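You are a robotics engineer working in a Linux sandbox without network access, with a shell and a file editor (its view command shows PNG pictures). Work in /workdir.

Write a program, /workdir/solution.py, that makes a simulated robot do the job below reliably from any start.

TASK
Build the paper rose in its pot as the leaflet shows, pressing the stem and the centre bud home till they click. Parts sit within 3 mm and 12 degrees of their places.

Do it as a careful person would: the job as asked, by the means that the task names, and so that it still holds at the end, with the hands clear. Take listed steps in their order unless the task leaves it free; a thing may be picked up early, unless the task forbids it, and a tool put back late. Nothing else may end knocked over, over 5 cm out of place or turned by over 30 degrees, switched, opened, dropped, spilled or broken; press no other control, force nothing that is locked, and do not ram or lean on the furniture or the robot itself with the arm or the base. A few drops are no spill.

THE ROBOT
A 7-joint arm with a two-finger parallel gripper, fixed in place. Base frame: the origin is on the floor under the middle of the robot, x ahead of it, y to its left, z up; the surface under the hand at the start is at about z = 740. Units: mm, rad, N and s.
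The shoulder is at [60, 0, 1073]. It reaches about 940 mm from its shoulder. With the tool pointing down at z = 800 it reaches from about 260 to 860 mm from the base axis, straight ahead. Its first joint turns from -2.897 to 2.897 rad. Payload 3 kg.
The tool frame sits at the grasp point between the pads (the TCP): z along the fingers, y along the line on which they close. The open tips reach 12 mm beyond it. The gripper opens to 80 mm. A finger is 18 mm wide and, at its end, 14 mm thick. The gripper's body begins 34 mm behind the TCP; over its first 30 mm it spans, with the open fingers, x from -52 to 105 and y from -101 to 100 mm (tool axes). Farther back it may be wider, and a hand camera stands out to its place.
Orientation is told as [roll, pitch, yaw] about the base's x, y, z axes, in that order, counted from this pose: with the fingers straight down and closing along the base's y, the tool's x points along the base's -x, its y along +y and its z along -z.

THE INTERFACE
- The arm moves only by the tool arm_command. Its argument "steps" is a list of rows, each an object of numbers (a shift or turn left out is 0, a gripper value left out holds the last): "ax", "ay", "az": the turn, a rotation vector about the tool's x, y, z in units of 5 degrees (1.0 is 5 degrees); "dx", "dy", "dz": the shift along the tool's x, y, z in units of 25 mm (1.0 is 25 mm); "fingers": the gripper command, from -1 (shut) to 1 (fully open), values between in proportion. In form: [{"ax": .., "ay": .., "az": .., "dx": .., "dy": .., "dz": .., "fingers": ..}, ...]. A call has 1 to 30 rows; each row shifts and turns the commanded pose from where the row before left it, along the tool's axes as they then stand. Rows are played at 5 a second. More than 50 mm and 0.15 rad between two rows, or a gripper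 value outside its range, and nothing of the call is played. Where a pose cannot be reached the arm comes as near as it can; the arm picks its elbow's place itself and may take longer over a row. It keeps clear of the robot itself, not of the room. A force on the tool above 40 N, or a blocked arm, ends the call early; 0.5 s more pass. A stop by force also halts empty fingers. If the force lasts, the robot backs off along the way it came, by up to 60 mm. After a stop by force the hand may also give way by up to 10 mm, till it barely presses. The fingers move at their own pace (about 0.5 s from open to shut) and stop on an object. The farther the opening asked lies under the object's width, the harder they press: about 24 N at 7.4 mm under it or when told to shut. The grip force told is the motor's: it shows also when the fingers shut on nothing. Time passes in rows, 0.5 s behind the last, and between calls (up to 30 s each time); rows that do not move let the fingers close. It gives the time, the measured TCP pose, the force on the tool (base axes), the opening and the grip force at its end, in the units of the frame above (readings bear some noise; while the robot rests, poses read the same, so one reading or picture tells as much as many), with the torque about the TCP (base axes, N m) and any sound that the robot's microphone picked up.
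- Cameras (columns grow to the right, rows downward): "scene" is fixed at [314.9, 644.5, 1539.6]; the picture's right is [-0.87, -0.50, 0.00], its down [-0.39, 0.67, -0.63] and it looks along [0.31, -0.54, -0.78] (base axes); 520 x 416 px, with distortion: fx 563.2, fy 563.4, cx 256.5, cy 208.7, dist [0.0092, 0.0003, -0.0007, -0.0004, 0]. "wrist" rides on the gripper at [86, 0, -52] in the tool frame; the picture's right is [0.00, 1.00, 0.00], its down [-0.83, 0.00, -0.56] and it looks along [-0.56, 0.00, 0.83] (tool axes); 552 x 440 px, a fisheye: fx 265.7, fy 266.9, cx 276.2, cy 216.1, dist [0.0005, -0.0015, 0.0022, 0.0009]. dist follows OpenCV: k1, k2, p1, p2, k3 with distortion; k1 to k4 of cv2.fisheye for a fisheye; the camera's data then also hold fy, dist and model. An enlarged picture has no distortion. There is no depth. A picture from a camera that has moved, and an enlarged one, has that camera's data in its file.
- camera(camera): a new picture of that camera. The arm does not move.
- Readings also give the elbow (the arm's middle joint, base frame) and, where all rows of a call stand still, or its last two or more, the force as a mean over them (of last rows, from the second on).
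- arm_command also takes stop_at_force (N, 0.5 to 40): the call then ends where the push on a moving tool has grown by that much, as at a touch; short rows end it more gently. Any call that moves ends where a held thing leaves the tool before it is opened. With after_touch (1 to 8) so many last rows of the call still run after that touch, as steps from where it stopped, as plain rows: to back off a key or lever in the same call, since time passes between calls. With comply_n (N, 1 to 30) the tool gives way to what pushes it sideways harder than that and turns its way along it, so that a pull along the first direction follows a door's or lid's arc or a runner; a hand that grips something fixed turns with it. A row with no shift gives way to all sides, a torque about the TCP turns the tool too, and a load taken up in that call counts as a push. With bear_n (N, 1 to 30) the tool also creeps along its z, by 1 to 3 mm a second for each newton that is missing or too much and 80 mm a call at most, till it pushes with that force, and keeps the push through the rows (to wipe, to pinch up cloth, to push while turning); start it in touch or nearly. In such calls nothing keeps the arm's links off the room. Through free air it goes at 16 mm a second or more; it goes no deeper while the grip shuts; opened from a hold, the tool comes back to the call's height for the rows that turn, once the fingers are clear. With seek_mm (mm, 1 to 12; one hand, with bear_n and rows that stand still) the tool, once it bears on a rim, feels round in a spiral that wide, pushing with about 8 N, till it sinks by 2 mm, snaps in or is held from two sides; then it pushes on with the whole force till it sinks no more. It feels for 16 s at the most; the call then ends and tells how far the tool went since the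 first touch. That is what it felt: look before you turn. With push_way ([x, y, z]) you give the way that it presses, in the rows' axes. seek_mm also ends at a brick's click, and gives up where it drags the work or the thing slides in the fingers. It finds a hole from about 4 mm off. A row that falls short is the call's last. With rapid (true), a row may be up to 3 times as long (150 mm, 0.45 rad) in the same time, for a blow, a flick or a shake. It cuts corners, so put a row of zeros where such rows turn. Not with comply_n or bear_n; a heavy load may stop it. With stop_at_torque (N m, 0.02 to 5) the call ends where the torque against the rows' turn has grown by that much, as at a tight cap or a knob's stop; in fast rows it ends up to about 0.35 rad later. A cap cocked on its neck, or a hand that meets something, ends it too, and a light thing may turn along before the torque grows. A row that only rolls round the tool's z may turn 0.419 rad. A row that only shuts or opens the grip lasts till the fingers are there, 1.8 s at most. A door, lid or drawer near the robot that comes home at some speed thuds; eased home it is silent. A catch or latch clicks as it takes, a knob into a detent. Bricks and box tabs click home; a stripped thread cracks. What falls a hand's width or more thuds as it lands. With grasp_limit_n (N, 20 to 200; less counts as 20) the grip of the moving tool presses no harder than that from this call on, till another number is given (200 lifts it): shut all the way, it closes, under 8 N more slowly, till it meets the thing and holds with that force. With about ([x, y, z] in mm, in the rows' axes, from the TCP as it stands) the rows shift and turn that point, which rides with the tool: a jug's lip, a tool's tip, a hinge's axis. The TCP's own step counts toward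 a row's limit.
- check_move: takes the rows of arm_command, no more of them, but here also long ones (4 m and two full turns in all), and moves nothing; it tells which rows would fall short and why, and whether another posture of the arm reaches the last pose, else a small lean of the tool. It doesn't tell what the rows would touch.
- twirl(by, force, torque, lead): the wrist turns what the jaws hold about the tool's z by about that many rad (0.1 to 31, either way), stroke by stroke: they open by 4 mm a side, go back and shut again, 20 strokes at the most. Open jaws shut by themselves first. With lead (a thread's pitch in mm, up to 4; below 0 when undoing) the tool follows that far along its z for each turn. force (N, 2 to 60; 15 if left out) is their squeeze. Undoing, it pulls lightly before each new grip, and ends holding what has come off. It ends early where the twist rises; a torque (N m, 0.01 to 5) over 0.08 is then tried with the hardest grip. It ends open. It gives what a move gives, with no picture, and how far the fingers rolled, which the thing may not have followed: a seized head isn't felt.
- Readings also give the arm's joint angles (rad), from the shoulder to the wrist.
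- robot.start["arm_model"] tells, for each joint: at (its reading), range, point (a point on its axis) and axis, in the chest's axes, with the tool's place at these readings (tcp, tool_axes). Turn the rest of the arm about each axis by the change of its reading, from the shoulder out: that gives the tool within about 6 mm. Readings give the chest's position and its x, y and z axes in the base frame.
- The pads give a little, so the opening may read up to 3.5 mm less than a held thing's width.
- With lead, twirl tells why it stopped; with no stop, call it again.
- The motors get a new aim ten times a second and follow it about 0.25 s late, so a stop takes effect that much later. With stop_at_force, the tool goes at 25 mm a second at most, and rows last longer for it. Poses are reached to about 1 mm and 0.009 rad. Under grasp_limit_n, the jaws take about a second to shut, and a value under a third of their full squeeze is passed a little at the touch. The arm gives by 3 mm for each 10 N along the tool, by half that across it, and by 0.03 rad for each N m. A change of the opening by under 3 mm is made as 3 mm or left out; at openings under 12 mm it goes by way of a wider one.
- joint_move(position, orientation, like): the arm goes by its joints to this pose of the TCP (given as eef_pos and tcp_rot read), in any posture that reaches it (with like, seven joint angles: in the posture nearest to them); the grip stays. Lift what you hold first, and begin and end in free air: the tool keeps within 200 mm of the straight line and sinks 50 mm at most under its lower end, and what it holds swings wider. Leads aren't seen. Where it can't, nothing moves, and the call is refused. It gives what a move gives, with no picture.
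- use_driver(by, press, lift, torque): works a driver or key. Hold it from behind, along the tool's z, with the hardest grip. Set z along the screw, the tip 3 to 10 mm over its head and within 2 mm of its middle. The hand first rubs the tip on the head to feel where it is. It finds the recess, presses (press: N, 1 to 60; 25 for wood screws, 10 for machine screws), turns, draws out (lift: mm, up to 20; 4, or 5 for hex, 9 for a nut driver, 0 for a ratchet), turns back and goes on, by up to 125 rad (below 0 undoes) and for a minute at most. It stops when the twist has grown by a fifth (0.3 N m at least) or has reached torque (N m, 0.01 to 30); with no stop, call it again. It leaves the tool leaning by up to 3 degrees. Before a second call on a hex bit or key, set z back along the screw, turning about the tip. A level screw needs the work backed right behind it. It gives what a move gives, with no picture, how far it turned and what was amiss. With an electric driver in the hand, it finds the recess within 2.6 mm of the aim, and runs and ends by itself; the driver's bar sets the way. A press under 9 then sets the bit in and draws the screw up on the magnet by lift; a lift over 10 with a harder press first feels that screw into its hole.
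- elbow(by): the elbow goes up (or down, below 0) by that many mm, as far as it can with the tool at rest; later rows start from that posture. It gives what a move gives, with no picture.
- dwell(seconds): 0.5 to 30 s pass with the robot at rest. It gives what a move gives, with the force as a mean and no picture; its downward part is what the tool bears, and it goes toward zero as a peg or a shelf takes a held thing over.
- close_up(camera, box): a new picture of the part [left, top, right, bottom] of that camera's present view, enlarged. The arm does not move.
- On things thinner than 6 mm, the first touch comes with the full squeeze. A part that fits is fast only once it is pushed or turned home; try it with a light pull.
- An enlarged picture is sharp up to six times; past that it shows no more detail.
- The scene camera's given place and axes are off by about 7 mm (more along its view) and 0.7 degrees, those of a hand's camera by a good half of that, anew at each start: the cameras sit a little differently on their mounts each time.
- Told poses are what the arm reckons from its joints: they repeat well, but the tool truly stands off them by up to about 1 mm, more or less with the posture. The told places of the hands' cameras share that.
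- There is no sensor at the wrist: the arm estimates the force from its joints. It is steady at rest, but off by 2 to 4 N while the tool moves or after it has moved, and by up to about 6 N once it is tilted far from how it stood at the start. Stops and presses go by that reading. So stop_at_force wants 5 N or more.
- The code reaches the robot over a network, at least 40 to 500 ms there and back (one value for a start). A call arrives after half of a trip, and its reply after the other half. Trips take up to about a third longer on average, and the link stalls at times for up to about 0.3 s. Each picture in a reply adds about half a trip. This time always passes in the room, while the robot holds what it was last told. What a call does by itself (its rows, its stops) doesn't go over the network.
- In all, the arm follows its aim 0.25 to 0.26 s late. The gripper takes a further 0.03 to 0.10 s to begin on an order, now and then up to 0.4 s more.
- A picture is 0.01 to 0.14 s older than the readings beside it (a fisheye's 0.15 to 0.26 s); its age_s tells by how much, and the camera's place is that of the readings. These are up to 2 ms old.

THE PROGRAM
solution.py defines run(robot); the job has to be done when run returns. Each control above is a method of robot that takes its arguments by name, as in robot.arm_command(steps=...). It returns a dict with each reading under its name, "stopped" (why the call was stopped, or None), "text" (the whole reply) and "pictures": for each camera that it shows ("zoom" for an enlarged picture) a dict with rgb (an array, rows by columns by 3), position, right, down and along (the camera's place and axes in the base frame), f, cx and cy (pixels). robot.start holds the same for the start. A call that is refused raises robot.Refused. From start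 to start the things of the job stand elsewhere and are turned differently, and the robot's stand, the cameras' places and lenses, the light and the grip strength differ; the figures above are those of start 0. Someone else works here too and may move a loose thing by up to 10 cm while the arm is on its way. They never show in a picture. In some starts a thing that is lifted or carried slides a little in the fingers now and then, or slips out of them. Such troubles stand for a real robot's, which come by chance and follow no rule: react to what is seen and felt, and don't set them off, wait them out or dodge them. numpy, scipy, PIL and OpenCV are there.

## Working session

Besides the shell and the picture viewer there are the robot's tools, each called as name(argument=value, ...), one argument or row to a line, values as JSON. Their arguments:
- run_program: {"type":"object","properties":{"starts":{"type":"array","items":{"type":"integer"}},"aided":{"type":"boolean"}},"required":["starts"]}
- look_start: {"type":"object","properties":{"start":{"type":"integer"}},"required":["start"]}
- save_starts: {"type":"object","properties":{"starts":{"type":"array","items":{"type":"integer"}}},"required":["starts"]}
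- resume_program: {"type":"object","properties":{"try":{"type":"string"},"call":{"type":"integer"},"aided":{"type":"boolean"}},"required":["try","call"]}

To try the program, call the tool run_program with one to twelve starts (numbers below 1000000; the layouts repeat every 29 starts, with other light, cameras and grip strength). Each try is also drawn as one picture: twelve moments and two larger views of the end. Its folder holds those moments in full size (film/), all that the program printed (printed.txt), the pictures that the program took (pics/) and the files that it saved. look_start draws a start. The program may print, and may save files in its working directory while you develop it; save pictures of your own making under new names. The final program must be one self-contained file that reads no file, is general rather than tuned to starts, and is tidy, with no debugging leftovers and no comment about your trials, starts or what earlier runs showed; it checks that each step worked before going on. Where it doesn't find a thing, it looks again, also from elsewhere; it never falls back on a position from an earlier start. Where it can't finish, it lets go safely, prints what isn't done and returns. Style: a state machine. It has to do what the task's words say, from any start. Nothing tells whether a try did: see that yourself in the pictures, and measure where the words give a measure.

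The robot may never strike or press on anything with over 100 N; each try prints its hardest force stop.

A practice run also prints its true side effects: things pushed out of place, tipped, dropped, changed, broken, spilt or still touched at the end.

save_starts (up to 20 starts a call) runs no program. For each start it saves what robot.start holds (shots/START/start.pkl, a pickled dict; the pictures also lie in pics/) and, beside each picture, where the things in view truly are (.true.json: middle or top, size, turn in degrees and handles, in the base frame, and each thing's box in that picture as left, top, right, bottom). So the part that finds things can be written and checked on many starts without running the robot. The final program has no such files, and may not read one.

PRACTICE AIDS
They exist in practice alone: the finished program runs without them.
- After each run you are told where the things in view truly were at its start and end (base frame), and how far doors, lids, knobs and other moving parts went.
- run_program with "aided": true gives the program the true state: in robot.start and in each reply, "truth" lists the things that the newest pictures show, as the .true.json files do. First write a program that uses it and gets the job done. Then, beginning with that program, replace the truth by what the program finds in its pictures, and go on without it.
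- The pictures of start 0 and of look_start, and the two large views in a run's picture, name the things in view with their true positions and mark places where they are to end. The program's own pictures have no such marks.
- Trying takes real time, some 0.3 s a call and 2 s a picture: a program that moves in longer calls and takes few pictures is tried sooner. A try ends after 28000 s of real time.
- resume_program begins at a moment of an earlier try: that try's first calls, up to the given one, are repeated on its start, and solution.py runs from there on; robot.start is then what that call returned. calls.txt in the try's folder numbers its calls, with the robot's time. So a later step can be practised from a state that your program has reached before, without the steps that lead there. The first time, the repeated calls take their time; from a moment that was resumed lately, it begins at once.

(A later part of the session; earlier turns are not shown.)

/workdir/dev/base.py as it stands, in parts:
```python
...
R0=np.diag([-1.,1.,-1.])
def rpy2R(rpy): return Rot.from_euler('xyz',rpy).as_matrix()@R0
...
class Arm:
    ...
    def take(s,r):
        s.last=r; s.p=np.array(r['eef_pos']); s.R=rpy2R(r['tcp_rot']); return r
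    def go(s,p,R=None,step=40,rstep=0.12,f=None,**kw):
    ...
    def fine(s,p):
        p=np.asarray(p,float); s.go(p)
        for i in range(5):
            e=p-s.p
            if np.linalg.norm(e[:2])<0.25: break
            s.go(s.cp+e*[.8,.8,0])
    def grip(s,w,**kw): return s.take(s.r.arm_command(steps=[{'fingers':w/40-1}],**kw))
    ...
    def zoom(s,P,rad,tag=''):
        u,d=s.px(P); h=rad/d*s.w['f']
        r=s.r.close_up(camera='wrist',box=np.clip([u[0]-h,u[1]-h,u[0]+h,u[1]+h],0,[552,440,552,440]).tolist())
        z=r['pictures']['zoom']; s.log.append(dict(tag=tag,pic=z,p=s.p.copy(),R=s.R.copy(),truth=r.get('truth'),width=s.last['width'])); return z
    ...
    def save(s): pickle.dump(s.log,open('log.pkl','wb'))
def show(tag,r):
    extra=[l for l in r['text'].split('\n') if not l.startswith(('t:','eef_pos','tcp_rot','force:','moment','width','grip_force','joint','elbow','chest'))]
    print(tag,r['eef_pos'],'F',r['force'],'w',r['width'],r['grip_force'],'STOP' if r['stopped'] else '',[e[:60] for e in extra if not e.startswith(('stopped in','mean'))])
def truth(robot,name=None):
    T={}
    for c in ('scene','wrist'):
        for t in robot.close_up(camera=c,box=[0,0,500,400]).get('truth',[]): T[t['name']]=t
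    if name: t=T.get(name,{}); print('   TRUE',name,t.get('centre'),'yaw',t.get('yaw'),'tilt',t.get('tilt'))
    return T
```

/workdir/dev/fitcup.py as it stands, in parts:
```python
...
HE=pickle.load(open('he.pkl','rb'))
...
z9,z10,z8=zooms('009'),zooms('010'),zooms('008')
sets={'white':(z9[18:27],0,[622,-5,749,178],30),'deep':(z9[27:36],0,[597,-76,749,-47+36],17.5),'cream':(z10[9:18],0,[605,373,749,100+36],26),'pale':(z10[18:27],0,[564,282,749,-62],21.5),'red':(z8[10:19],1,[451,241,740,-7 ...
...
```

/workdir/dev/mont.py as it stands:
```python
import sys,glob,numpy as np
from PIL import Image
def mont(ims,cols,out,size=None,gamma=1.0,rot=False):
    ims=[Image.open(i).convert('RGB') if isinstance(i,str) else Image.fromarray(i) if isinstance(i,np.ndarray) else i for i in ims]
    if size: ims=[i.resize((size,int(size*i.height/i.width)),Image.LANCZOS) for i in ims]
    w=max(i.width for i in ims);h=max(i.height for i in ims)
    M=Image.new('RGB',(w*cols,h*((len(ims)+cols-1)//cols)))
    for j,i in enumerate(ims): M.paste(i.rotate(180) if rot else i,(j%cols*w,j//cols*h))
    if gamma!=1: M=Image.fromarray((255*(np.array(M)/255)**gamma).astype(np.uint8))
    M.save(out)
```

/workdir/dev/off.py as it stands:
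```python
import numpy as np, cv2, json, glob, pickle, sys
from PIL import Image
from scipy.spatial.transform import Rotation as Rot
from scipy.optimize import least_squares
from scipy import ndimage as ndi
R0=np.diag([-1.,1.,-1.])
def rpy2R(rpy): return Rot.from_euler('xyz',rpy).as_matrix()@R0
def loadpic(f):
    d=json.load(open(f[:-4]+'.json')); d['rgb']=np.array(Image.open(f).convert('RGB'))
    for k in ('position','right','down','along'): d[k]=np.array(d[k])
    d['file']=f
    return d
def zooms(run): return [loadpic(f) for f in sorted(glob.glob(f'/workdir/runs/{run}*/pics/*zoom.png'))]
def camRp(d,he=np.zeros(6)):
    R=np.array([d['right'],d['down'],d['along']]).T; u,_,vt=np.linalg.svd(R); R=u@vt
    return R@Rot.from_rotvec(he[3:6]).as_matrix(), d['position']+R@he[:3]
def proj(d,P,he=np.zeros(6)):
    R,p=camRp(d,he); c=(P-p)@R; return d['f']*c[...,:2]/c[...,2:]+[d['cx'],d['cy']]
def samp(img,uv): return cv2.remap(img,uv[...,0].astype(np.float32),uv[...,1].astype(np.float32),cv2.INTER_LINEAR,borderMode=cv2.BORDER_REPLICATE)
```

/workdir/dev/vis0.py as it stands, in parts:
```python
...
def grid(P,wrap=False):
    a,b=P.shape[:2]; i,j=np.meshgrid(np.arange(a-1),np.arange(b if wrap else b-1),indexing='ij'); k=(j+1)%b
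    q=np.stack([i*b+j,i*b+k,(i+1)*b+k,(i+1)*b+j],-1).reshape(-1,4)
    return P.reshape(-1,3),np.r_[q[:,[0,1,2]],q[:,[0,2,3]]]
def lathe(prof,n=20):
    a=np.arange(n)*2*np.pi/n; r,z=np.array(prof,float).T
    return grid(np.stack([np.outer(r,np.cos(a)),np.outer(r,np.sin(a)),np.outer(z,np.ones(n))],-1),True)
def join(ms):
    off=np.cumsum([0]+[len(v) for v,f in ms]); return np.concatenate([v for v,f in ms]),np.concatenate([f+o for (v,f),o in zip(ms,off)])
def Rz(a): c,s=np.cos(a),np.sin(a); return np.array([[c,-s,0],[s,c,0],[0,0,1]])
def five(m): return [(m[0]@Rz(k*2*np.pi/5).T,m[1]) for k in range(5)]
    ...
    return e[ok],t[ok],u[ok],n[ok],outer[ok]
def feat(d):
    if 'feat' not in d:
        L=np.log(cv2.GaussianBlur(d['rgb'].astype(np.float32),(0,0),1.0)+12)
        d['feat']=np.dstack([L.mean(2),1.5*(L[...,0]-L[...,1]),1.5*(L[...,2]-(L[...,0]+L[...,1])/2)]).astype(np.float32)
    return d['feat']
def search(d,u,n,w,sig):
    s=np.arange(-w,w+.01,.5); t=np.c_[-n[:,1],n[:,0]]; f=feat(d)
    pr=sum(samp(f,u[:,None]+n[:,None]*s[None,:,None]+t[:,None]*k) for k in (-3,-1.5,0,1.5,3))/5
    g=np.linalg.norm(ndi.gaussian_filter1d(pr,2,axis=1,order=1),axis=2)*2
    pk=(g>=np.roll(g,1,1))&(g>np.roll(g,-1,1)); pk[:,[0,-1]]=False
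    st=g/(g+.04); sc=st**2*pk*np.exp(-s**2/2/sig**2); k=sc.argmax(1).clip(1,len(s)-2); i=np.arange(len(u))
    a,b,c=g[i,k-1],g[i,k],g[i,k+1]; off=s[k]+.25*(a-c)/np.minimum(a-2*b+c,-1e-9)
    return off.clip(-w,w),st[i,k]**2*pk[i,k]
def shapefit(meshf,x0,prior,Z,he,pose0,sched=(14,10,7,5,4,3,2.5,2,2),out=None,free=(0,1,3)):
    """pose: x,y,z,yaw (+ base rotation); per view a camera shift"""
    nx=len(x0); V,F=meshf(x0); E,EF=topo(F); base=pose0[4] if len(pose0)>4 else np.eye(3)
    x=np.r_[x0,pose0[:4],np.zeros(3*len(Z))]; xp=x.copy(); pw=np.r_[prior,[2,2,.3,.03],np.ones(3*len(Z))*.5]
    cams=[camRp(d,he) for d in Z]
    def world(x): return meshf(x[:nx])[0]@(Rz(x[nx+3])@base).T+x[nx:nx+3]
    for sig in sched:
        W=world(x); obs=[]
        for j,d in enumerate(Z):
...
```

View /workdir/pics/a.png

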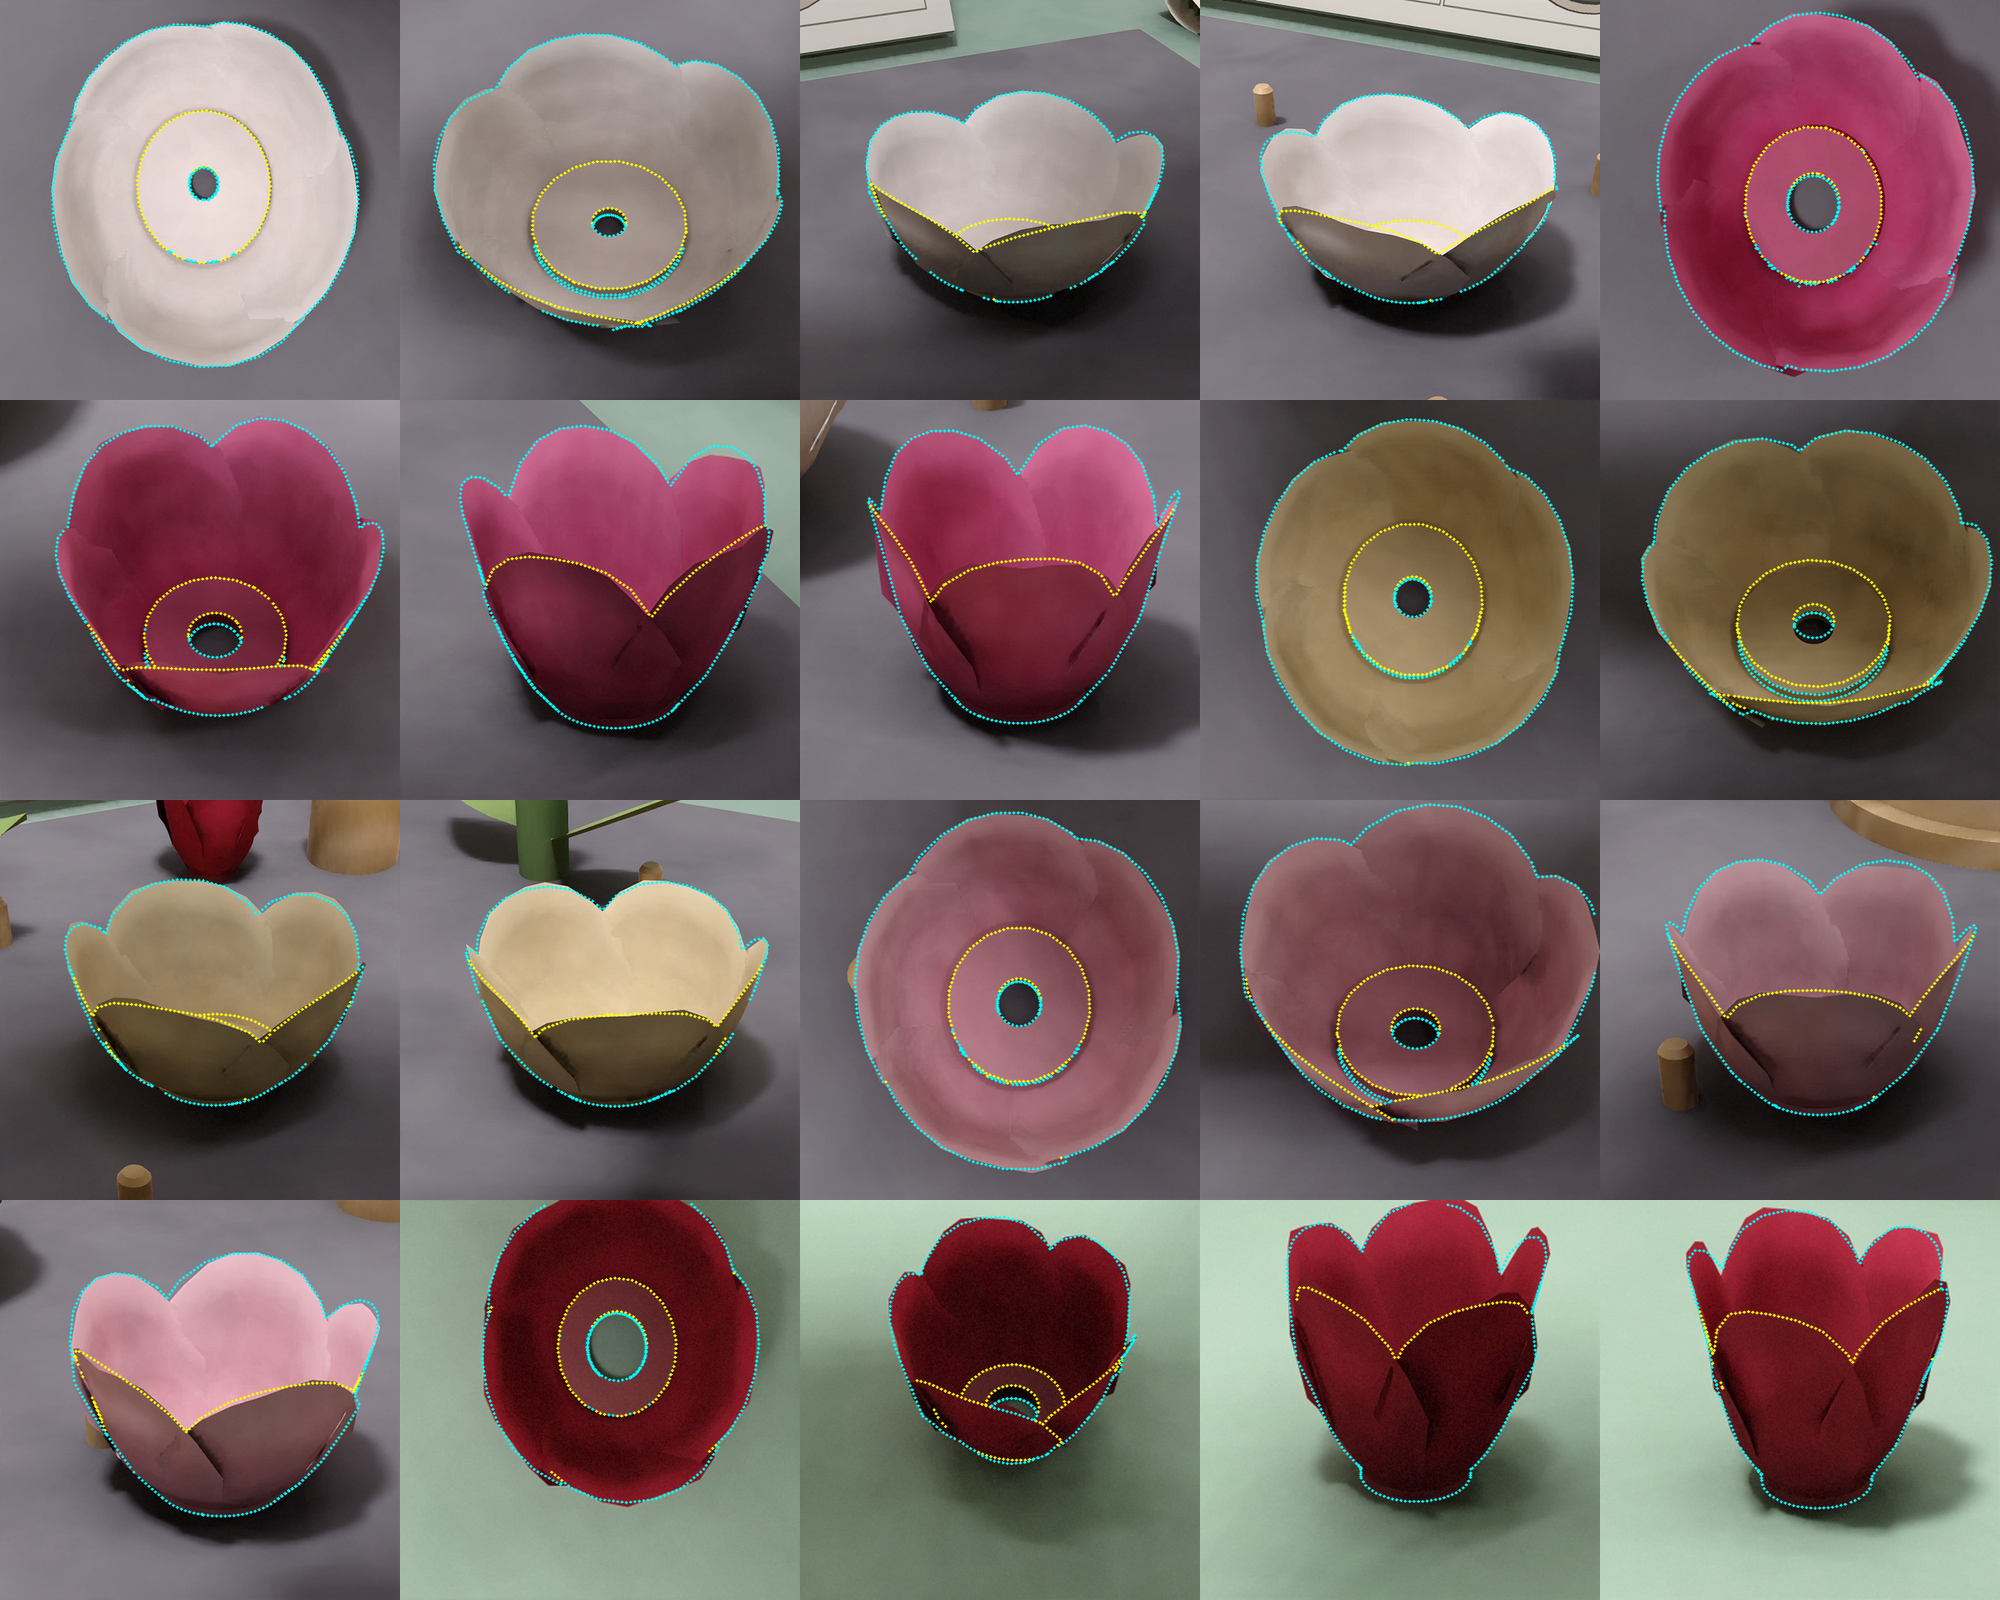

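```bash
cd /workdir/dev; python3 - <<'E'
s=open('vis0.py').read()
a=s.index("def feat(d)"); b=s.index("def shapefit")
s=s[:a]+'''def feat(d):
    if 'feat' not in d: d['feat']=cv2.GaussianBlur(d['rgb'].astype(np.float32),(0,0),0.8)
    return d['feat']
MIX=np.array([[1/3,1/3,1/3],[1.3,-1.3,0],[-.65,-.65,1.3]]).T
def search(d,u,n,w,sig):
    s=np.arange(-w,w+.01,.5); t=np.c_[-n[:,1],n[:,0]]; f=feat(d)
    pr=sum(samp(f,u[:,None]+n[:,None]*s[None,:,None]+t[:,None]*k) for k in (-3,-1.5,0,1.5,3))/5
    dp=ndi.gaussian_filter1d(pr,2,axis=1,order=1)*2
    g=np.linalg.norm(dp@MIX,axis=2); gl=np.linalg.norm((dp/(ndi.gaussian_filter1d(pr,4,axis=1)+12))@MIX,axis=2)
    pk=(g>=np.roll(g,1,1))&(g>np.roll(g,-1,1)); pk[:,[0,-1]]=False
    st=gl/(gl+.04); sc=st**2*pk*np.exp(-s**2/2/sig**2); k=sc.argmax(1).clip(1,len(s)-2); i=np.arange(len(u))
    a,b,c=g[i,k-1],g[i,k],g[i,k+1]; off=s[k]+.25*(a-c)/np.minimum(a-2*b+c,-1e-9)
    return off.clip(-w,w),st[i,k]**2*pk[i,k]
'''+s[b:]
open('vis0.py','w').write(s)
E
cat > fitcup2.py <<'E'
from vis0 import *
from mont import mont
from fitcup import sets,HE
import fitcup
def cup(x):
    R,rd,za,zb,ra,rb,rc,W,p1,p2,z0,H=x[:12]; P=np.reshape(x[12:],(5,7)); hole=3.35; td=2.5
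    u=np.linspace(-1,1,9); ms=[]
    for k,(dz,dz1,dz2,dr,dr1,dr2,da) in enumerate(P):
        zr=H+dz+dz1*u-(za+dz2)*u**2-zb*u**4
        v=np.array([0,.2,.45,.75,1])[:,None]
        z=z0+(zr-z0)*v; h=(z-z0)/(H-z0)
        r=rd+(R-rd)*(h+h*(1-h)*(p1+p2*(1-2*h)))+v**.5*(ra*u+rb*u**2)+v**4*rc*u**2+v*v*(dr+dr1*u+dr2*u*u)
        th=u*W+k*2*np.pi/5+da*v/R
        ms.append(grid(np.stack([r*np.cos(th),r*np.sin(th),z],-1)))
    return join(ms+[lathe([(hole,0),(rd,0),(rd,td),(hole,td),(hole,0)])])
if __name__=='__main__':
  res={}; IM=[]; old=pickle.load(open('cups.pkl','rb'))
  for n,(Z,h,pose,R) in sets.items():
    o=old[n]; x0=np.r_[o[0],o[1],4.5,3.5,.3,.4,.8,.75,.9,.5,0.5,22.7,np.zeros(35)]; pr=np.r_[1,1,3,3,1,1,1,.04,.4,.4,.4,.5,np.tile([.8,.8,1,.5,.5,.5,.7],5)]
    pose=np.array(pose,float); pose[3]=np.radians(pose[3]); pose[2]+=.3
    x,ims=shapefit(cup,x0,pr,Z,HE[h],pose,sched=(14,12,10,10,8,7,5,4,3,2.5,2)); print(n,x[:12].round(2).tolist()); print(x[12:].reshape(5,7).round(1).tolist()); res[n]=x; IM+=[ims[3],ims[6],ims[8]]
  mont(IM,5,'../pics/a.png',size=400,rot=True); pickle.dump(res,open('cups2.pkl','wb'))
E
cat > fitrest.py <<'E'
from vis0 import *
from mont import mont
from fitcup import HE,z8,z9,z10
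def leaf(r0,r1,z0,z1,arch,W,pw,fold,n=9):
    s=np.linspace(0,1,n)[:,None]; u=np.array([-1,0,1.]); w=W*np.sin(np.pi*(.02+.975*s)**pw)
    return grid(np.stack([r0+(r1-r0)*s+0*u,w*u,z0+(z1-z0)*s+4*arch*s*(1-s)+fold*w*abs(u)],-1))
def calyx(x):
    hole,r0,r1,z1,r2,z2,H=x[:7]
    return join(five(leaf(*x[7:],n=7))+[lathe([(hole,0),(r0,0),(r1,z1),(r2,z2),(r2,H),(hole,H),(hole,0)])])
def sprig(x):
    hole,r,H=x[:3]; a=leaf(*x[3:11]); b=leaf(*x[11:19])
    return join([a,(b[0]@Rz(np.pi).T,b[1]),lathe([(hole,0),(r,0),(r,H),(hole,H),(hole,0)])])
def bud(x):
    r0,r1,z1,r2,z2,r3,z3,r4,r5,r6,H=x
    return lathe([(0.01,0),(r0,0),(r1,z1),(r2,z2),(r3,z3),(r4,z3+2),(r5,z3+7),(r6,H),(0.01,H)])
def pot(x):
    ri,ro,zp,zl,rb,rt,hc,hh,hz=x
    return lathe([(rb,-44),(rt,zl),(ro,zl),(ro,0),(ri,0),(ri,zp),(hc,zp),(hh,hz),(hh,-20)],40)
if __name__=='__main__':
  IM=[]; res={}
  x,ims=shapefit(calyx,np.array([3.4,6.5,7,8,10,17,20,9,21.5,17,13,1.5,4,.8,0]),np.array([.3,1,1,2,1,1,.3,1,1,1,2,1,1,.2,.3]),z9[:9],HE[0],[460,68,740.3,np.radians(-34)]); print('calyx',x.round(2).tolist()); IM+=[ims[i] for i in (1,4,6,7,8)]; res['calyx']=x
  x,ims=shapefit(sprig,np.array([3.4,6.8,30,6,44,8,20,2,11.5,.85,0,6,44,12,28,2,11.5,.85,0]),np.array([.3,.5,.3]+[1,1,4,4,2,1,.2,.3]*2),z10[:9],HE[0],[686,428,749.3,np.radians(-109)],sched=(20,20,14,14,10,10,7,5,4,3,2,2)); print('sprig',x.round(2).tolist()); IM+=[ims[i] for i in (1,4,6,7,8)]; res['sprig']=x
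  x,ims=shapefit(bud,np.array([5.5,7.5,6,8.3,12,8,18,8,7,4.5,31]),np.array([1,1,2,1,2,1,1,1,1,1,1]),z8[22:28],HE[1],[521,394,749.3,0]); print('bud',x.round(2).tolist()); IM+=[ims[i] for i in (0,3,5)]; res['bud']=x
  B=Rot.from_euler('y',89,degrees=True).as_matrix()
  x,ims=shapefit(bud,x,np.array([1,1,2,1,2,1,1,1,1,1,1]),z9[9:18],HE[0],[569+15,177-5,757.3,np.radians(162),B],sched=(40,40,30,20,20,14,10,7,5,4,3,2,2)); print('bud',x.round(2).tolist()); IM+=[ims[i] for i in (0,1,8)]; res['bud2']=x
  x,ims=shapefit(pot,np.array([42,46,-1.5,-9,37,43,5.5,3.4,-4]),np.array([1,1,1,2,2,2,1,.5,1]),zooms('007'),HE[0],[657,190,799.6,0]); print('pot',x.round(2).tolist()); IM+=[ims[i] for i in (0,5,13,15)]; res['pot']=x
  mont(IM,5,'../pics/b.png',size=400,rot=True); pickle.dump(res,open('rest.pkl','wb'))
E
python3 fitcup2.py & python3 fitrest.py > rest.txt; wait; cat rest.txt
```

```text
med |r| mm 0.104 p80 0.235 pose [622.15  -4.97 748.78] 177.8 shift rms 0.48
white [30.81, 15.04, 4.44, 2.87, 0.29, 0.46, 0.84, 0.71, 1.03, 0.5, -0.59, 22.87]
[[0.1, -0.3, -0.6, -0.1, -0.0, -0.0, 0.2], [0.0, 0.2, 0.7, -0.1, 0.0, 0.2, -0.0], [0.2, 0.9, 0.9, -0.1, -0.1, 0.4, -0.1], [-0.1, 0.8, -0.2, 0.1, 0.1, -0.3, -0.1], [0.1, 0.1, -0.8, 0.0, 0.1, -0.3, 0.0]]
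med |r| mm 0.083 p80 0.198 pose [597.03 -75.96 748.69] -11.4 shift rms 0.35
deep [18.22, 8.73, 3.87, 4.57, 0.21, 0.23, 1.63, 0.73, 0.92, 1.12, 0.59, 22.77]
[[0.2, 1.1, 0.7, 0.1, -0.1, -0.2, -0.3], [-0.0, 0.7, 0.5, 0.1, -0.1, 0.2, -0.3], [0.3, 0.2, 0.2, -0.1, 0.3, 0.2, -0.3], [0.1, 0.0, -1.0, -0.1, 0.2, 0.1, 0.1], [-0.2, -0.2, -0.4, 0.1, 0.3, -0.1, 0.4]]
med |r| mm 0.097 p80 0.219 pose [605.01 372.5  748.71] 135.7 shift rms 0.45
cream [26.55, 12.89, 3.59, 4.75, 0.33, 0.42, 0.88, 0.72, 0.99, 0.48, -0.55, 22.76]
[[-0.2, -0.1, -0.4, 0.1, -0.1, -0.2, 0.1], [-0.2, 0.1, -1.1, -0.0, 0.0, 0.0, -0.0], [0.3, 0.3, 1.0, -0.1, 0.1, 0.2, 0.0], [-0.1, 0.8, -0.9, -0.0, 0.0, 0.0, -0.5], [0.2, -0.2, 1.3, 0.1, 0.2, -0.0, 0.2]]
med |r| mm 0.091 p80 0.216 pose [564.22 281.45 748.72] -62.0 shift rms 0.42
pale [22.46, 10.83, 4.79, 2.45, 0.34, 0.07, 1.49, 0.7, 0.98, 0.84, 0.36, 22.98]
[[-0.1, -0.2, -1.1, 0.1, 0.1, -0.4, 0.2], [0.4, 0.1, 1.0, -0.1, -0.1, 0.2, -0.1], [0.3, 0.2, 0.8, -0.1, -0.0, 0.4, -0.1], [0.2, 0.0, -0.8, -0.0, 0.1, -0.0, 0.0], [-0.0, 0.1, 0.1, 0.1, 0.1, -0.1, 0.1]]
med |r| mm 0.083 p80 0.19 pose [451.41 240.78 740.12] -74.9 shift rms 0.35
red [13.94, 6.67, 2.83, 5.75, 0.32, 0.14, 1.58, 0.75, 0.74, 1.08, 1.18, 22.88]
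[[0.2, 0.5, 0.5, 0.1, 0.0, -0.1, -0.1], [0.1, -0.8, -0.6, 0.0, 0.3, -0.2, 0.4], [0.1, 0.6, -0.2, -0.1, -0.0, 0.2, -0.4], [0.3, -0.0, 0.4, 0.0, 0.2, 0.2, -0.1], [0.0, 0.4, -0.3, 0.2, 0.0, 0.0, -0.0]]
med |r| mm 0.024 p80 0.059 pose [458.21  68.56 739.44] -34.2 shift rms 0.4
calyx [3.38, 6.56, 6.99, 7.63, 10.46, 16.72, 19.71, 8.99, 21.26, 18.64, 12.95, 0.26, 4.01, 0.85, -0.05]
med |r| mm 0.041 p80 0.092 pose [686.31 427.65 748.31] -109.0 shift rms 0.48
sprig [3.32, 6.51, 29.41, 4.88, 43.93, 8.23, 24.58, 0.73, 11.99, 0.83, -0.06, 4.84, 44.03, 8.15, 24.24, 0.86, 12.0, 0.83, -0.07]
med |r| mm 0.05 p80 0.195 pose [521.51 393.81 748.93] -0.4 shift rms 0.39
bud [5.7, 7.54, 4.95, 8.33, 11.16, 7.76, 18.42, 7.63, 7.67, 4.11, 30.18]
med |r| mm 0.051 p80 0.224 pose [583.74 171.74 756.61] 162.0 shift rms 0.33
bud [5.54, 7.46, 4.95, 8.28, 11.09, 7.65, 19.09, 8.46, 7.05, 4.97, 30.62]
med |r| mm 0.091 p80 0.286 pose [657.14 189.81 799.28] 0.0 shift rms 0.32
pot [42.27, 45.85, -1.81, -10.22, 38.01, 42.49, 5.5, 3.29, -3.23]
```

View /workdir/pics/b.png

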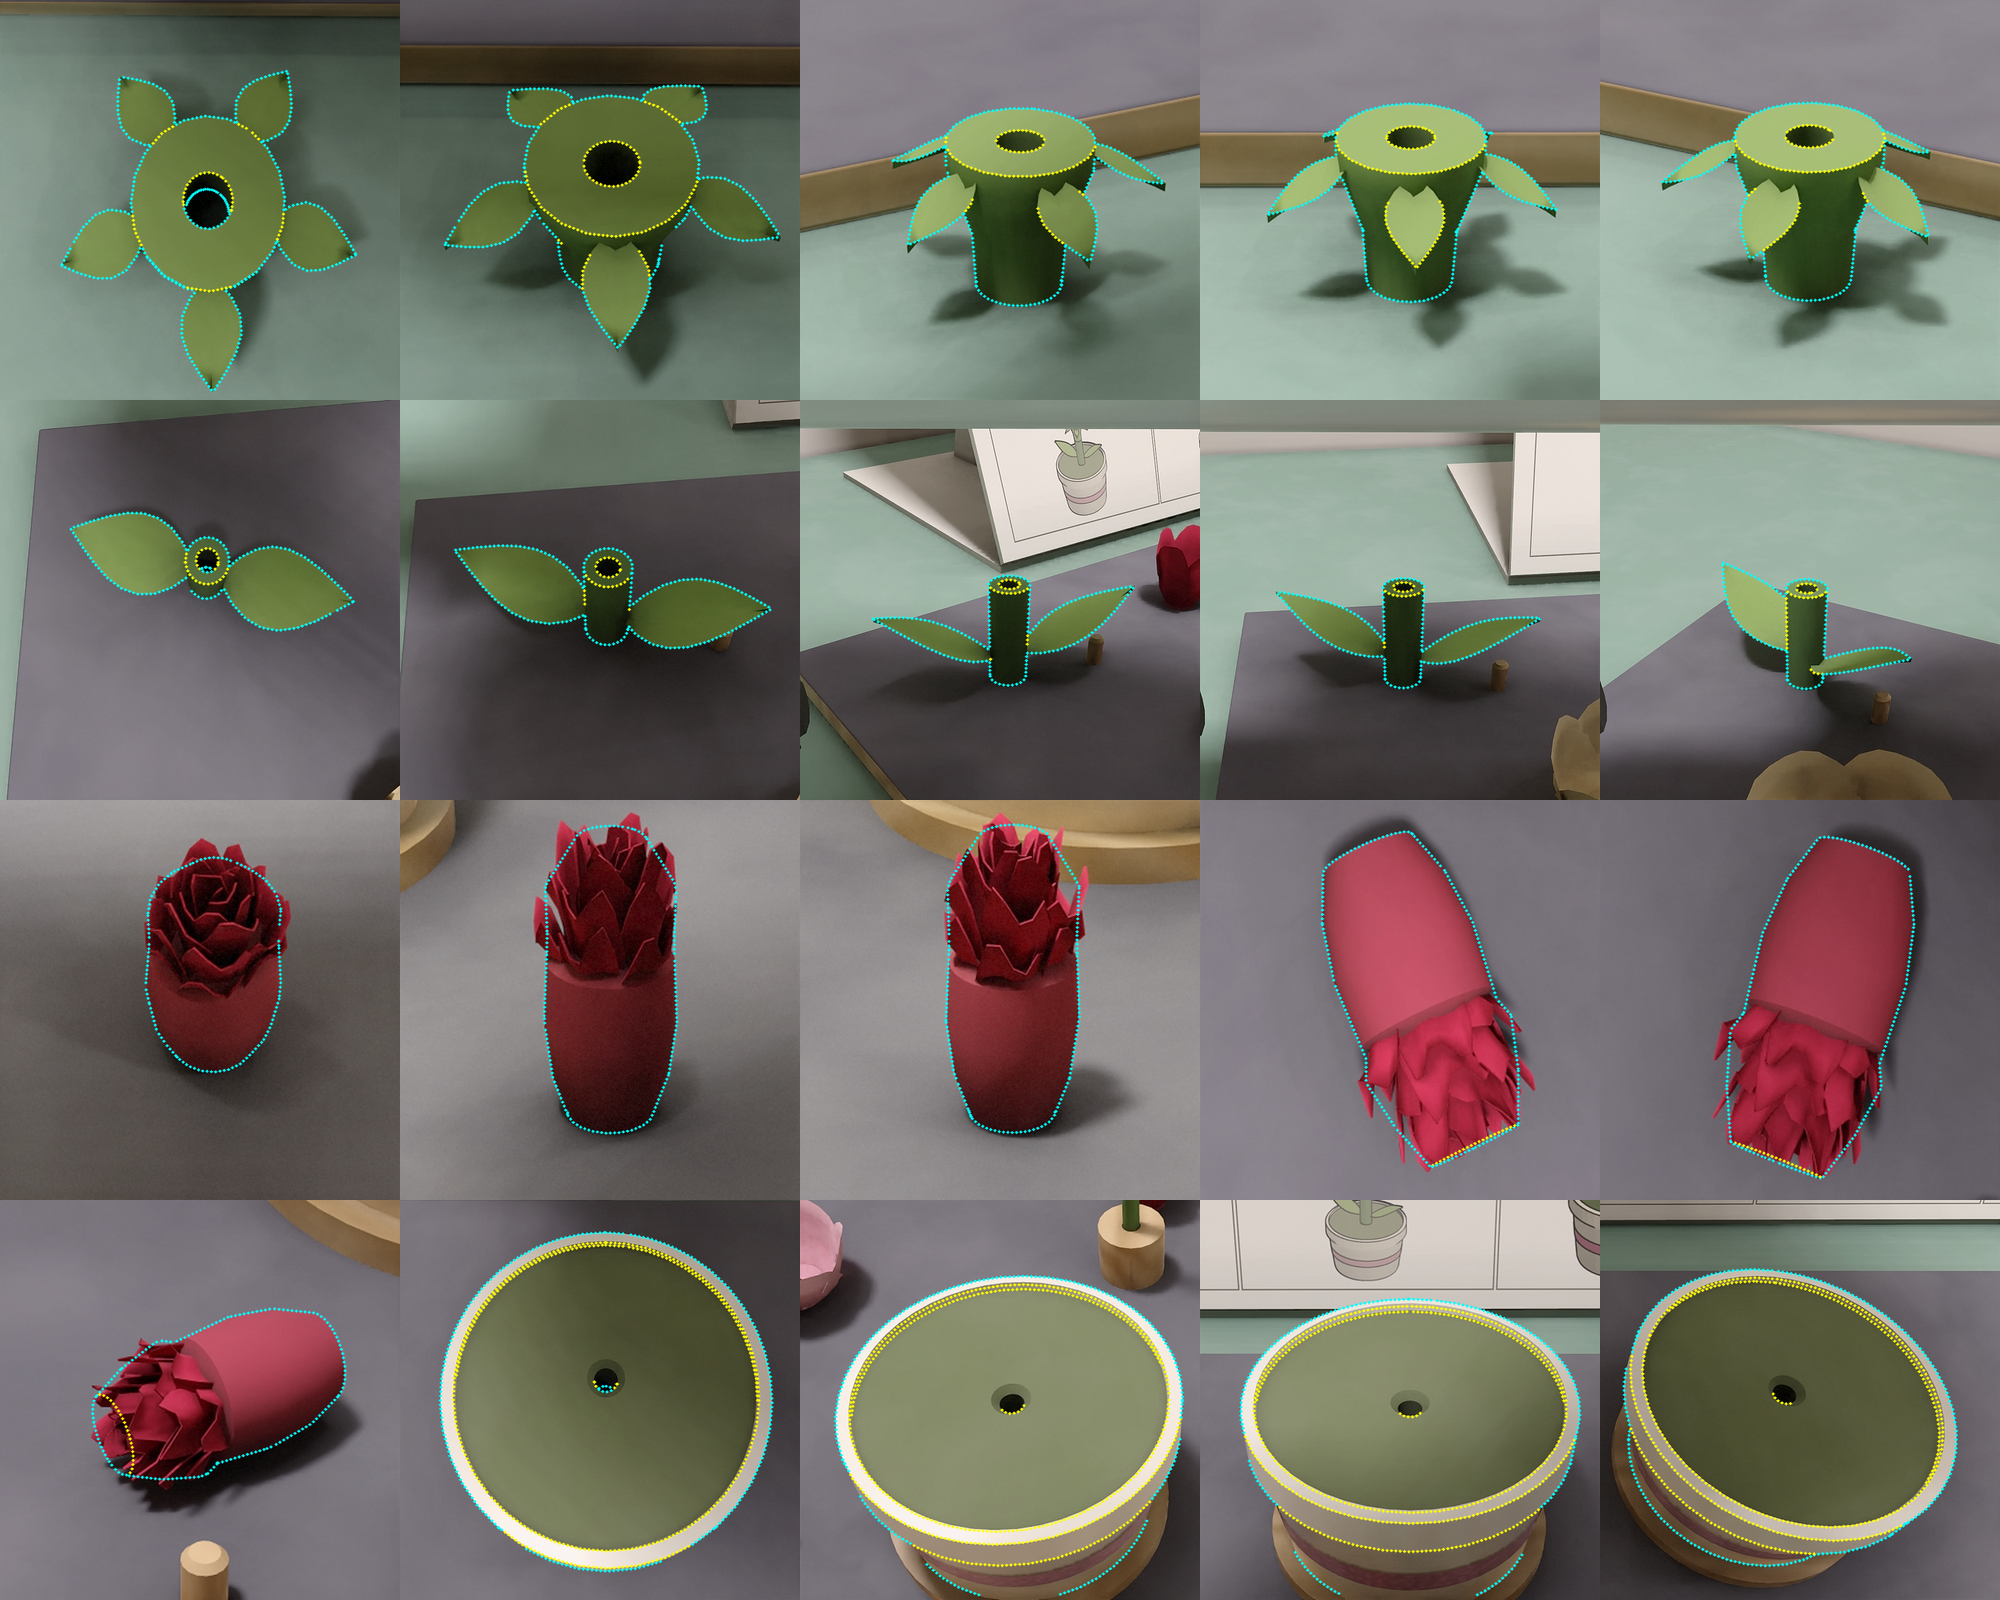

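```bash
cd /workdir; grep -h -o '{"name": "rose leaflet[^}]*}' shots/*/pics/*.true.json | head -2; cat > dev/p4.py <<'E'
def run(robot):
    A=Arm(robot); T={t['name']:t for t in robot.start['truth']}
    Rz=lambda a: Rot.from_euler('z',a,degrees=True).as_matrix()
    # where the leaning hand touches the bare table
    R1=Rz(20)@R0
    for pitch in (-35,-45,55,65):
        R=Rz(20)@rpy2R([0,np.radians(pitch),0]); x=(430,130) if pitch<0 else (330,90)
        A.go([*x,900],R); A.go([*x,800]); r=A.go([*x,750],step=3,stop_at_force=6); show('pitch %d'%pitch,r); A.go([*x,900])
    A.go([400,300,950],Rz(45)@R0)
    name='green calyx'
    for mode,tipz,xo in (('A',6,0),('A',10,0),('B',6,5),('A',6,0)):
        t=truth(robot)[name]; ya=t['yaw']; c=np.array(t['centre'])-Rz(ya)@[2,0,0]; foot=t['foot_top_z'][0]
        cands=[ya+72*k+(90 if mode=='A' else 0) for k in range(5)]; yaw=min(cands,key=lambda a:abs((a-60+180)%360-180))
        R=Rz(yaw)@R0; c=c+Rz(yaw)@[xo,0,0]
        A.go([c[0],c[1],850],R,f=54/40-1); A.fine([c[0],c[1],foot+tipz+12+25]); A.go(A.cp+[0,0,-25],step=8)
        print(mode,tipz,'before',t['centre'],t['yaw'],'tool yaw',yaw%360)
        show(' grip',A.grip(0,grasp_limit_n=20)); A.take(robot.dwell(seconds=1)); show('   ',A.last); truth(robot,name)
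        p=A.cp.copy(); A.go(p+[0,0,60],step=20); truth(robot,name); A.zoom(A.p+[0,0,-8],34,name)
        A.go(p+[0,0,4],step=20); show(' push',A.go(p+[0,0,-4],step=1,stop_at_force=8)); truth(robot,name); A.go(p+[0,0,.5]); A.grip(54); A.go(p+[0,0,60])
    # stem, then the bud alone
    R=Rz(45)@R0
    A.go([525,588,900],R,f=-0.4); A.fine([525,588,842]); A.grip(0); A.go([525,588,905],step=10)
    P=[578,493.3]
    A.go([*P,905]); A.fine([*P,894])
    show('down',A.go(A.cp+[0,0,-40],step=4,stop_at_force=6))
    show('press',A.go(A.cp+[0,0,-8],step=2,stop_at_force=20))
    A.go(A.cp+[0,0,4]); A.grip(30); A.go([*P,930])
    name='centre bud'; c=[521.4,393.8]; R=Rz(135)@R0
    A.go([*c,930],R)
    for tipz in (24,21,18,14):
        A.fine([*c,810]); A.go([*c,749+tipz+12],step=8); show('bud grip %d'%tipz,A.grip(0)); truth(robot,name); A.zoom(A.p+[0,0,-12],26,name)
        if tipz!=14: A.grip(30)
    A.go([*c,930],step=20); A.go([*P,930]); A.fine([*P,873+26+4]); truth(robot,name)
    show('bud down',A.go(A.cp+[0,0,-9],step=1,stop_at_force=6)); truth(robot,name)
    A.grip(24); A.go([*P,930]); truth(robot,name); A.grip(0)
    show('touch',A.go([*P,895],step=2,stop_at_force=6)); truth(robot,name)
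    show('press',A.go(A.cp+[0,0,-8],step=2,stop_at_force=22)); truth(robot,name)
    A.go([*P,930]); truth(robot,name); A.zoom([*P,875],26,name)
    A.save()
E
cat dev/base.py dev/p4.py > solution.py
```

```text
{"name": "rose leaflet", "centre": [868.0, 135.0, 873.0], "size": [420.0, 193.0, 265.0], "yaw": -88.0, "tilt": 0, "foot_top_z": [740.0, 1005.0], "box": [-10, 78, 173, 320]}
{"name": "rose leaflet", "centre": [868.0, 135.0, 873.0], "size": [420.0, 193.0, 265.0], "yaw": -88.0, "tilt": 0, "foot_top_z": [740.0, 1005.0], "box": [225, 228, 464, 393]}
```

run_program(
  starts=[1],
  aided=true,
)

```text
start 1: the program ran to its end; ended at 194 s after 201 calls; force stops 0; side effects: none; picture: runs/014_start1/film.png
truly, at the start (base frame, mm): leaf sprig middle [422.0, 695.0, 764.0], turned -98.0 degrees; green calyx middle [301.0, 607.0, 759.0], turned -150.0 degrees; white petal layer middle [716.0, 387.0, 760.0], turned -120.0 degrees; cream petal layer middle [349.0, 438.0, 751.0], turned -119.0 degrees; pale pink petal layer middle [629.0, 365.0, 760.0], turned -153.0 degrees; deep pink petal layer middle [611.0, 229.0, 760.0], turned 173.0 degrees; red petal layer middle [451.0, 241.0, 751.0], turned -75.0 degrees; rose stem middle [525.0, 588.0, 798.0], turned -45.0 degrees; centre bud middle [521.0, 394.0, 764.0], turned -45.0 degrees
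truly, at the end (base frame, mm): leaf sprig middle [422.0, 695.0, 764.0], turned -98.0 degrees; green calyx middle [301.0, 607.0, 759.0], turned -150.0 degrees; white petal layer middle [716.0, 387.0, 760.0], turned -120.0 degrees; cream petal layer middle [349.0, 438.0, 751.0], turned -119.0 degrees; pale pink petal layer middle [629.0, 365.0, 760.0], turned -153.0 degrees; deep pink petal layer middle [611.0, 229.0, 760.0], turned 173.0 degrees; red petal layer middle [451.0, 241.0, 751.0], turned -75.0 degrees; rose stem middle [525.0, 588.0, 798.0], turned -45.0 degrees; centre bud middle [521.0, 394.0, 764.0], turned -45.0 degrees; plaster-filled flower pot middle [578.0, 493.0, 774.0], turned -45.0 degrees; rose project board middle [549.0, 465.0, 754.0], turned -45.0 degrees; rose leaflet middle [744.0, 655.0, 873.0], turned -49.0 degrees
.3] w 0.0 4.4  []
   TRUE green calyx [301.0, 607.0, 759.0] yaw -150.0 tilt 0
A 10 before [301.0, 607.0, 759.0] -150.0 tool yaw 84.0
 grip [303.3, 607.8, 806.3] F [-1.3, 0.2, -0.5] w 0.0 6.0  []
    [303.3, 607.8, 806.2] F [-1.3, 0.1, -0.5] w 0.0 5.9  []
   TRUE green calyx [301.0, 607.0, 759.0] yaw -150.0 tilt 0
   TRUE green calyx [301.0, 607.0, 759.0] yaw -150.0 tilt 0
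 push [303.3, 607.5, 802.4] F [-1.2, 0.0, -0.5] w 0.0 6.3  []
   TRUE green calyx [301.0, 607.0, 759.0] yaw -150.0 tilt 0
B 6 before [301.0, 607.0, 759.0] -150.0 tool yaw 66.0
 grip [304.9, 612.1, 802.4] F [-0.8, -0.4, -0.2] w 0.0 3.9  []
    [304.9, 612.1, 802.4] F [-0.7, -0.4, -0.2] w 0.0 3.9  []
   TRUE green calyx [301.0, 607.0, 759.0] yaw -150.0 tilt 0
   TRUE green calyx [301.0, 607.0, 759.0] yaw -150.0 tilt 0
 push [304.5, 612.2, 798.3] F [-1.2, 0.6, 0.1] w 0.0 4.4  []
   TRUE green calyx [301.0, 607.0, 759.0] yaw -150.0 tilt 0
A 6 before [301.0, 607.0, 759.0] -150.0 tool yaw 84.0
 grip [302.5, 607.9, 802.7] F [-0.9, -0.1, 0.1] w 0.0 0.0  []
    [302.5, 607.9, 802.7] F [-0.9, -0.2, 0.1] w 0.0 0.0  []
   TRUE green calyx [301.0, 607.0, 759.0] yaw -150.0 tilt 0
   TRUE green calyx [301.0, 607.0, 759.0] yaw -150.0 tilt 0
 push [302.6, 608.0, 798.5] F [-1.0, 0.3, -0.1] w 0.0 0.1  []
   TRUE green calyx [301.0, 607.0, 759.0] yaw -150.0 tilt 0
down [577.7, 493.4, 889.0] F [0.3, -0.3, -0.2] w 0.0 17.9  []
press [577.5, 492.9, 880.3] F [-0.2, -0.4, 0.5] w 0.0 18.2  []
bud grip 24 [523.6, 393.9, 821.0] F [-1.3, 0.2, 0.4] w 0.0 18.4  []
   TRUE centre bud [521.0, 394.0, 764.0] yaw -45.0 tilt 0
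bud grip 21 [523.4, 394.2, 817.6] F [-0.1, 1.0, 0.1] w 0.0 3.9  []
   TRUE centre bud [521.0, 394.0, 764.0] yaw -45.0 tilt 0
bud grip 18 [523.7, 394.0, 814.1] F [-0.6, 0.8, 0.9] w 0.0 4.5  []
   TRUE centre bud [521.0, 394.0, 764.0] yaw -45.0 tilt 0
bud grip 14 [524.1, 394.5, 810.2] F [-0.6, 0.3, 0.2] w 0.0 18.4  []
   TRUE centre bud [521.0, 394.0, 764.0] yaw -45.0 tilt 0
   TRUE centre bud [521.0, 394.0, 764.0] yaw -45.0 tilt 0
bud down [578.5, 492.9, 928.8] F [-1.8, 1.2, -0.3] w 0.0 18.3  []
   TRUE centre bud [521.0, 394.0, 764.0] yaw -45.0 tilt 0
   TRUE centre bud [521.0, 394.0, 764.0] yaw -45.0 tilt 0
touch [581.4, 493.7, 931.2] F [-0.6, 0.4, 0.7] w 0.0 17.9  []
   TRUE centre bud [521.0, 394.0, 764.0] yaw -45.0 tilt 0
press [581.3, 494.1, 922.6] F [-0.3, -0.2, 0.9] w 0.0 18.1  []
   TRUE centre bud [521.0, 394.0, 764.0] yaw -45.0 tilt 0
   TRUE centre bud [521.0, 394.0, 764.0] yaw -45.0 tilt 0
```

```bash
cd /workdir; head -36 runs/014_start1/printed.txt; python3 -c "
import sys; sys.path.insert(0,'dev')
from mont import *
L=pickle=__import__('pickle').load(open('runs/014_start1/log.pkl','rb'))
mont([l['pic']['rgb'] for l in L],5,'pics/a.png',size=330,gamma=0.6,rot=True)"
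```

```text
pitch -35 [428.7, 129.9, 755.3] F [-2.9, 1.9, 4.5] w 80.0 0.1 STOP []
pitch -45 [431.3, 130.2, 785.4] F [-2.3, 1.7, 4.3] w 80.0 0.0  ['out of reach, approached as far as the arm can: row 7 (row 7']
pitch 55 [330.8, 90.6, 786.3] F [0.1, -0.7, -3.2] w 80.0 0.0  []
pitch 65 [331.4, 90.6, 786.0] F [-0.3, -2.4, -3.0] w 80.0 0.0  []
A 6 before [301.0, 607.0, 759.0] -150.0 tool yaw 84.0
 grip [303.0, 607.8, 802.1] F [-0.5, 0.0, 0.3] w 0.0 4.1  []
    [303.0, 607.8, 802.0] F [-0.5, 0.0, 0.2] w 0.0 3.6  []
   TRUE green calyx [301.0, 607.0, 759.0] yaw -150.0 tilt 0
   TRUE green calyx [301.0, 607.0, 759.0] yaw -150.0 tilt 0
 push [303.1, 607.7, 798.6] F [0.5, -0.8, -0.3] w 0.0 4.4  []
   TRUE green calyx [301.0, 607.0, 759.0] yaw -150.0 tilt 0
A 10 before [301.0, 607.0, 759.0] -150.0 tool yaw 84.0
 grip [303.3, 607.8, 806.3] F [-1.3, 0.2, -0.5] w 0.0 6.0  []
    [303.3, 607.8, 806.2] F [-1.3, 0.1, -0.5] w 0.0 5.9  []
   TRUE green calyx [301.0, 607.0, 759.0] yaw -150.0 tilt 0
   TRUE green calyx [301.0, 607.0, 759.0] yaw -150.0 tilt 0
 push [303.3, 607.5, 802.4] F [-1.2, 0.0, -0.5] w 0.0 6.3  []
   TRUE green calyx [301.0, 607.0, 759.0] yaw -150.0 tilt 0
B 6 before [301.0, 607.0, 759.0] -150.0 tool yaw 66.0
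 grip [304.9, 612.1, 802.4] F [-0.8, -0.4, -0.2] w 0.0 3.9  []
    [304.9, 612.1, 802.4] F [-0.7, -0.4, -0.2] w 0.0 3.9  []
   TRUE green calyx [301.0, 607.0, 759.0] yaw -150.0 tilt 0
   TRUE green calyx [301.0, 607.0, 759.0] yaw -150.0 tilt 0
 push [304.5, 612.2, 798.3] F [-1.2, 0.6, 0.1] w 0.0 4.4  []
   TRUE green calyx [301.0, 607.0, 759.0] yaw -150.0 tilt 0
A 6 before [301.0, 607.0, 759.0] -150.0 tool yaw 84.0
 grip [302.5, 607.9, 802.7] F [-0.9, -0.1, 0.1] w 0.0 0.0  []
    [302.5, 607.9, 802.7] F [-0.9, -0.2, 0.1] w 0.0 0.0  []
   TRUE green calyx [301.0, 607.0, 759.0] yaw -150.0 tilt 0
   TRUE green calyx [301.0, 607.0, 759.0] yaw -150.0 tilt 0
 push [302.6, 608.0, 798.5] F [-1.0, 0.3, -0.1] w 0.0 0.1  []
   TRUE green calyx [301.0, 607.0, 759.0] yaw -150.0 tilt 0
down [577.7, 493.4, 889.0] F [0.3, -0.3, -0.2] w 0.0 17.9  []
press [577.5, 492.9, 880.3] F [-0.2, -0.4, 0.5] w 0.0 18.2  []
bud grip 24 [523.6, 393.9, 821.0] F [-1.3, 0.2, 0.4] w 0.0 18.4  []
   TRUE centre bud [521.0, 394.0, 764.0] yaw -45.0 tilt 0
```

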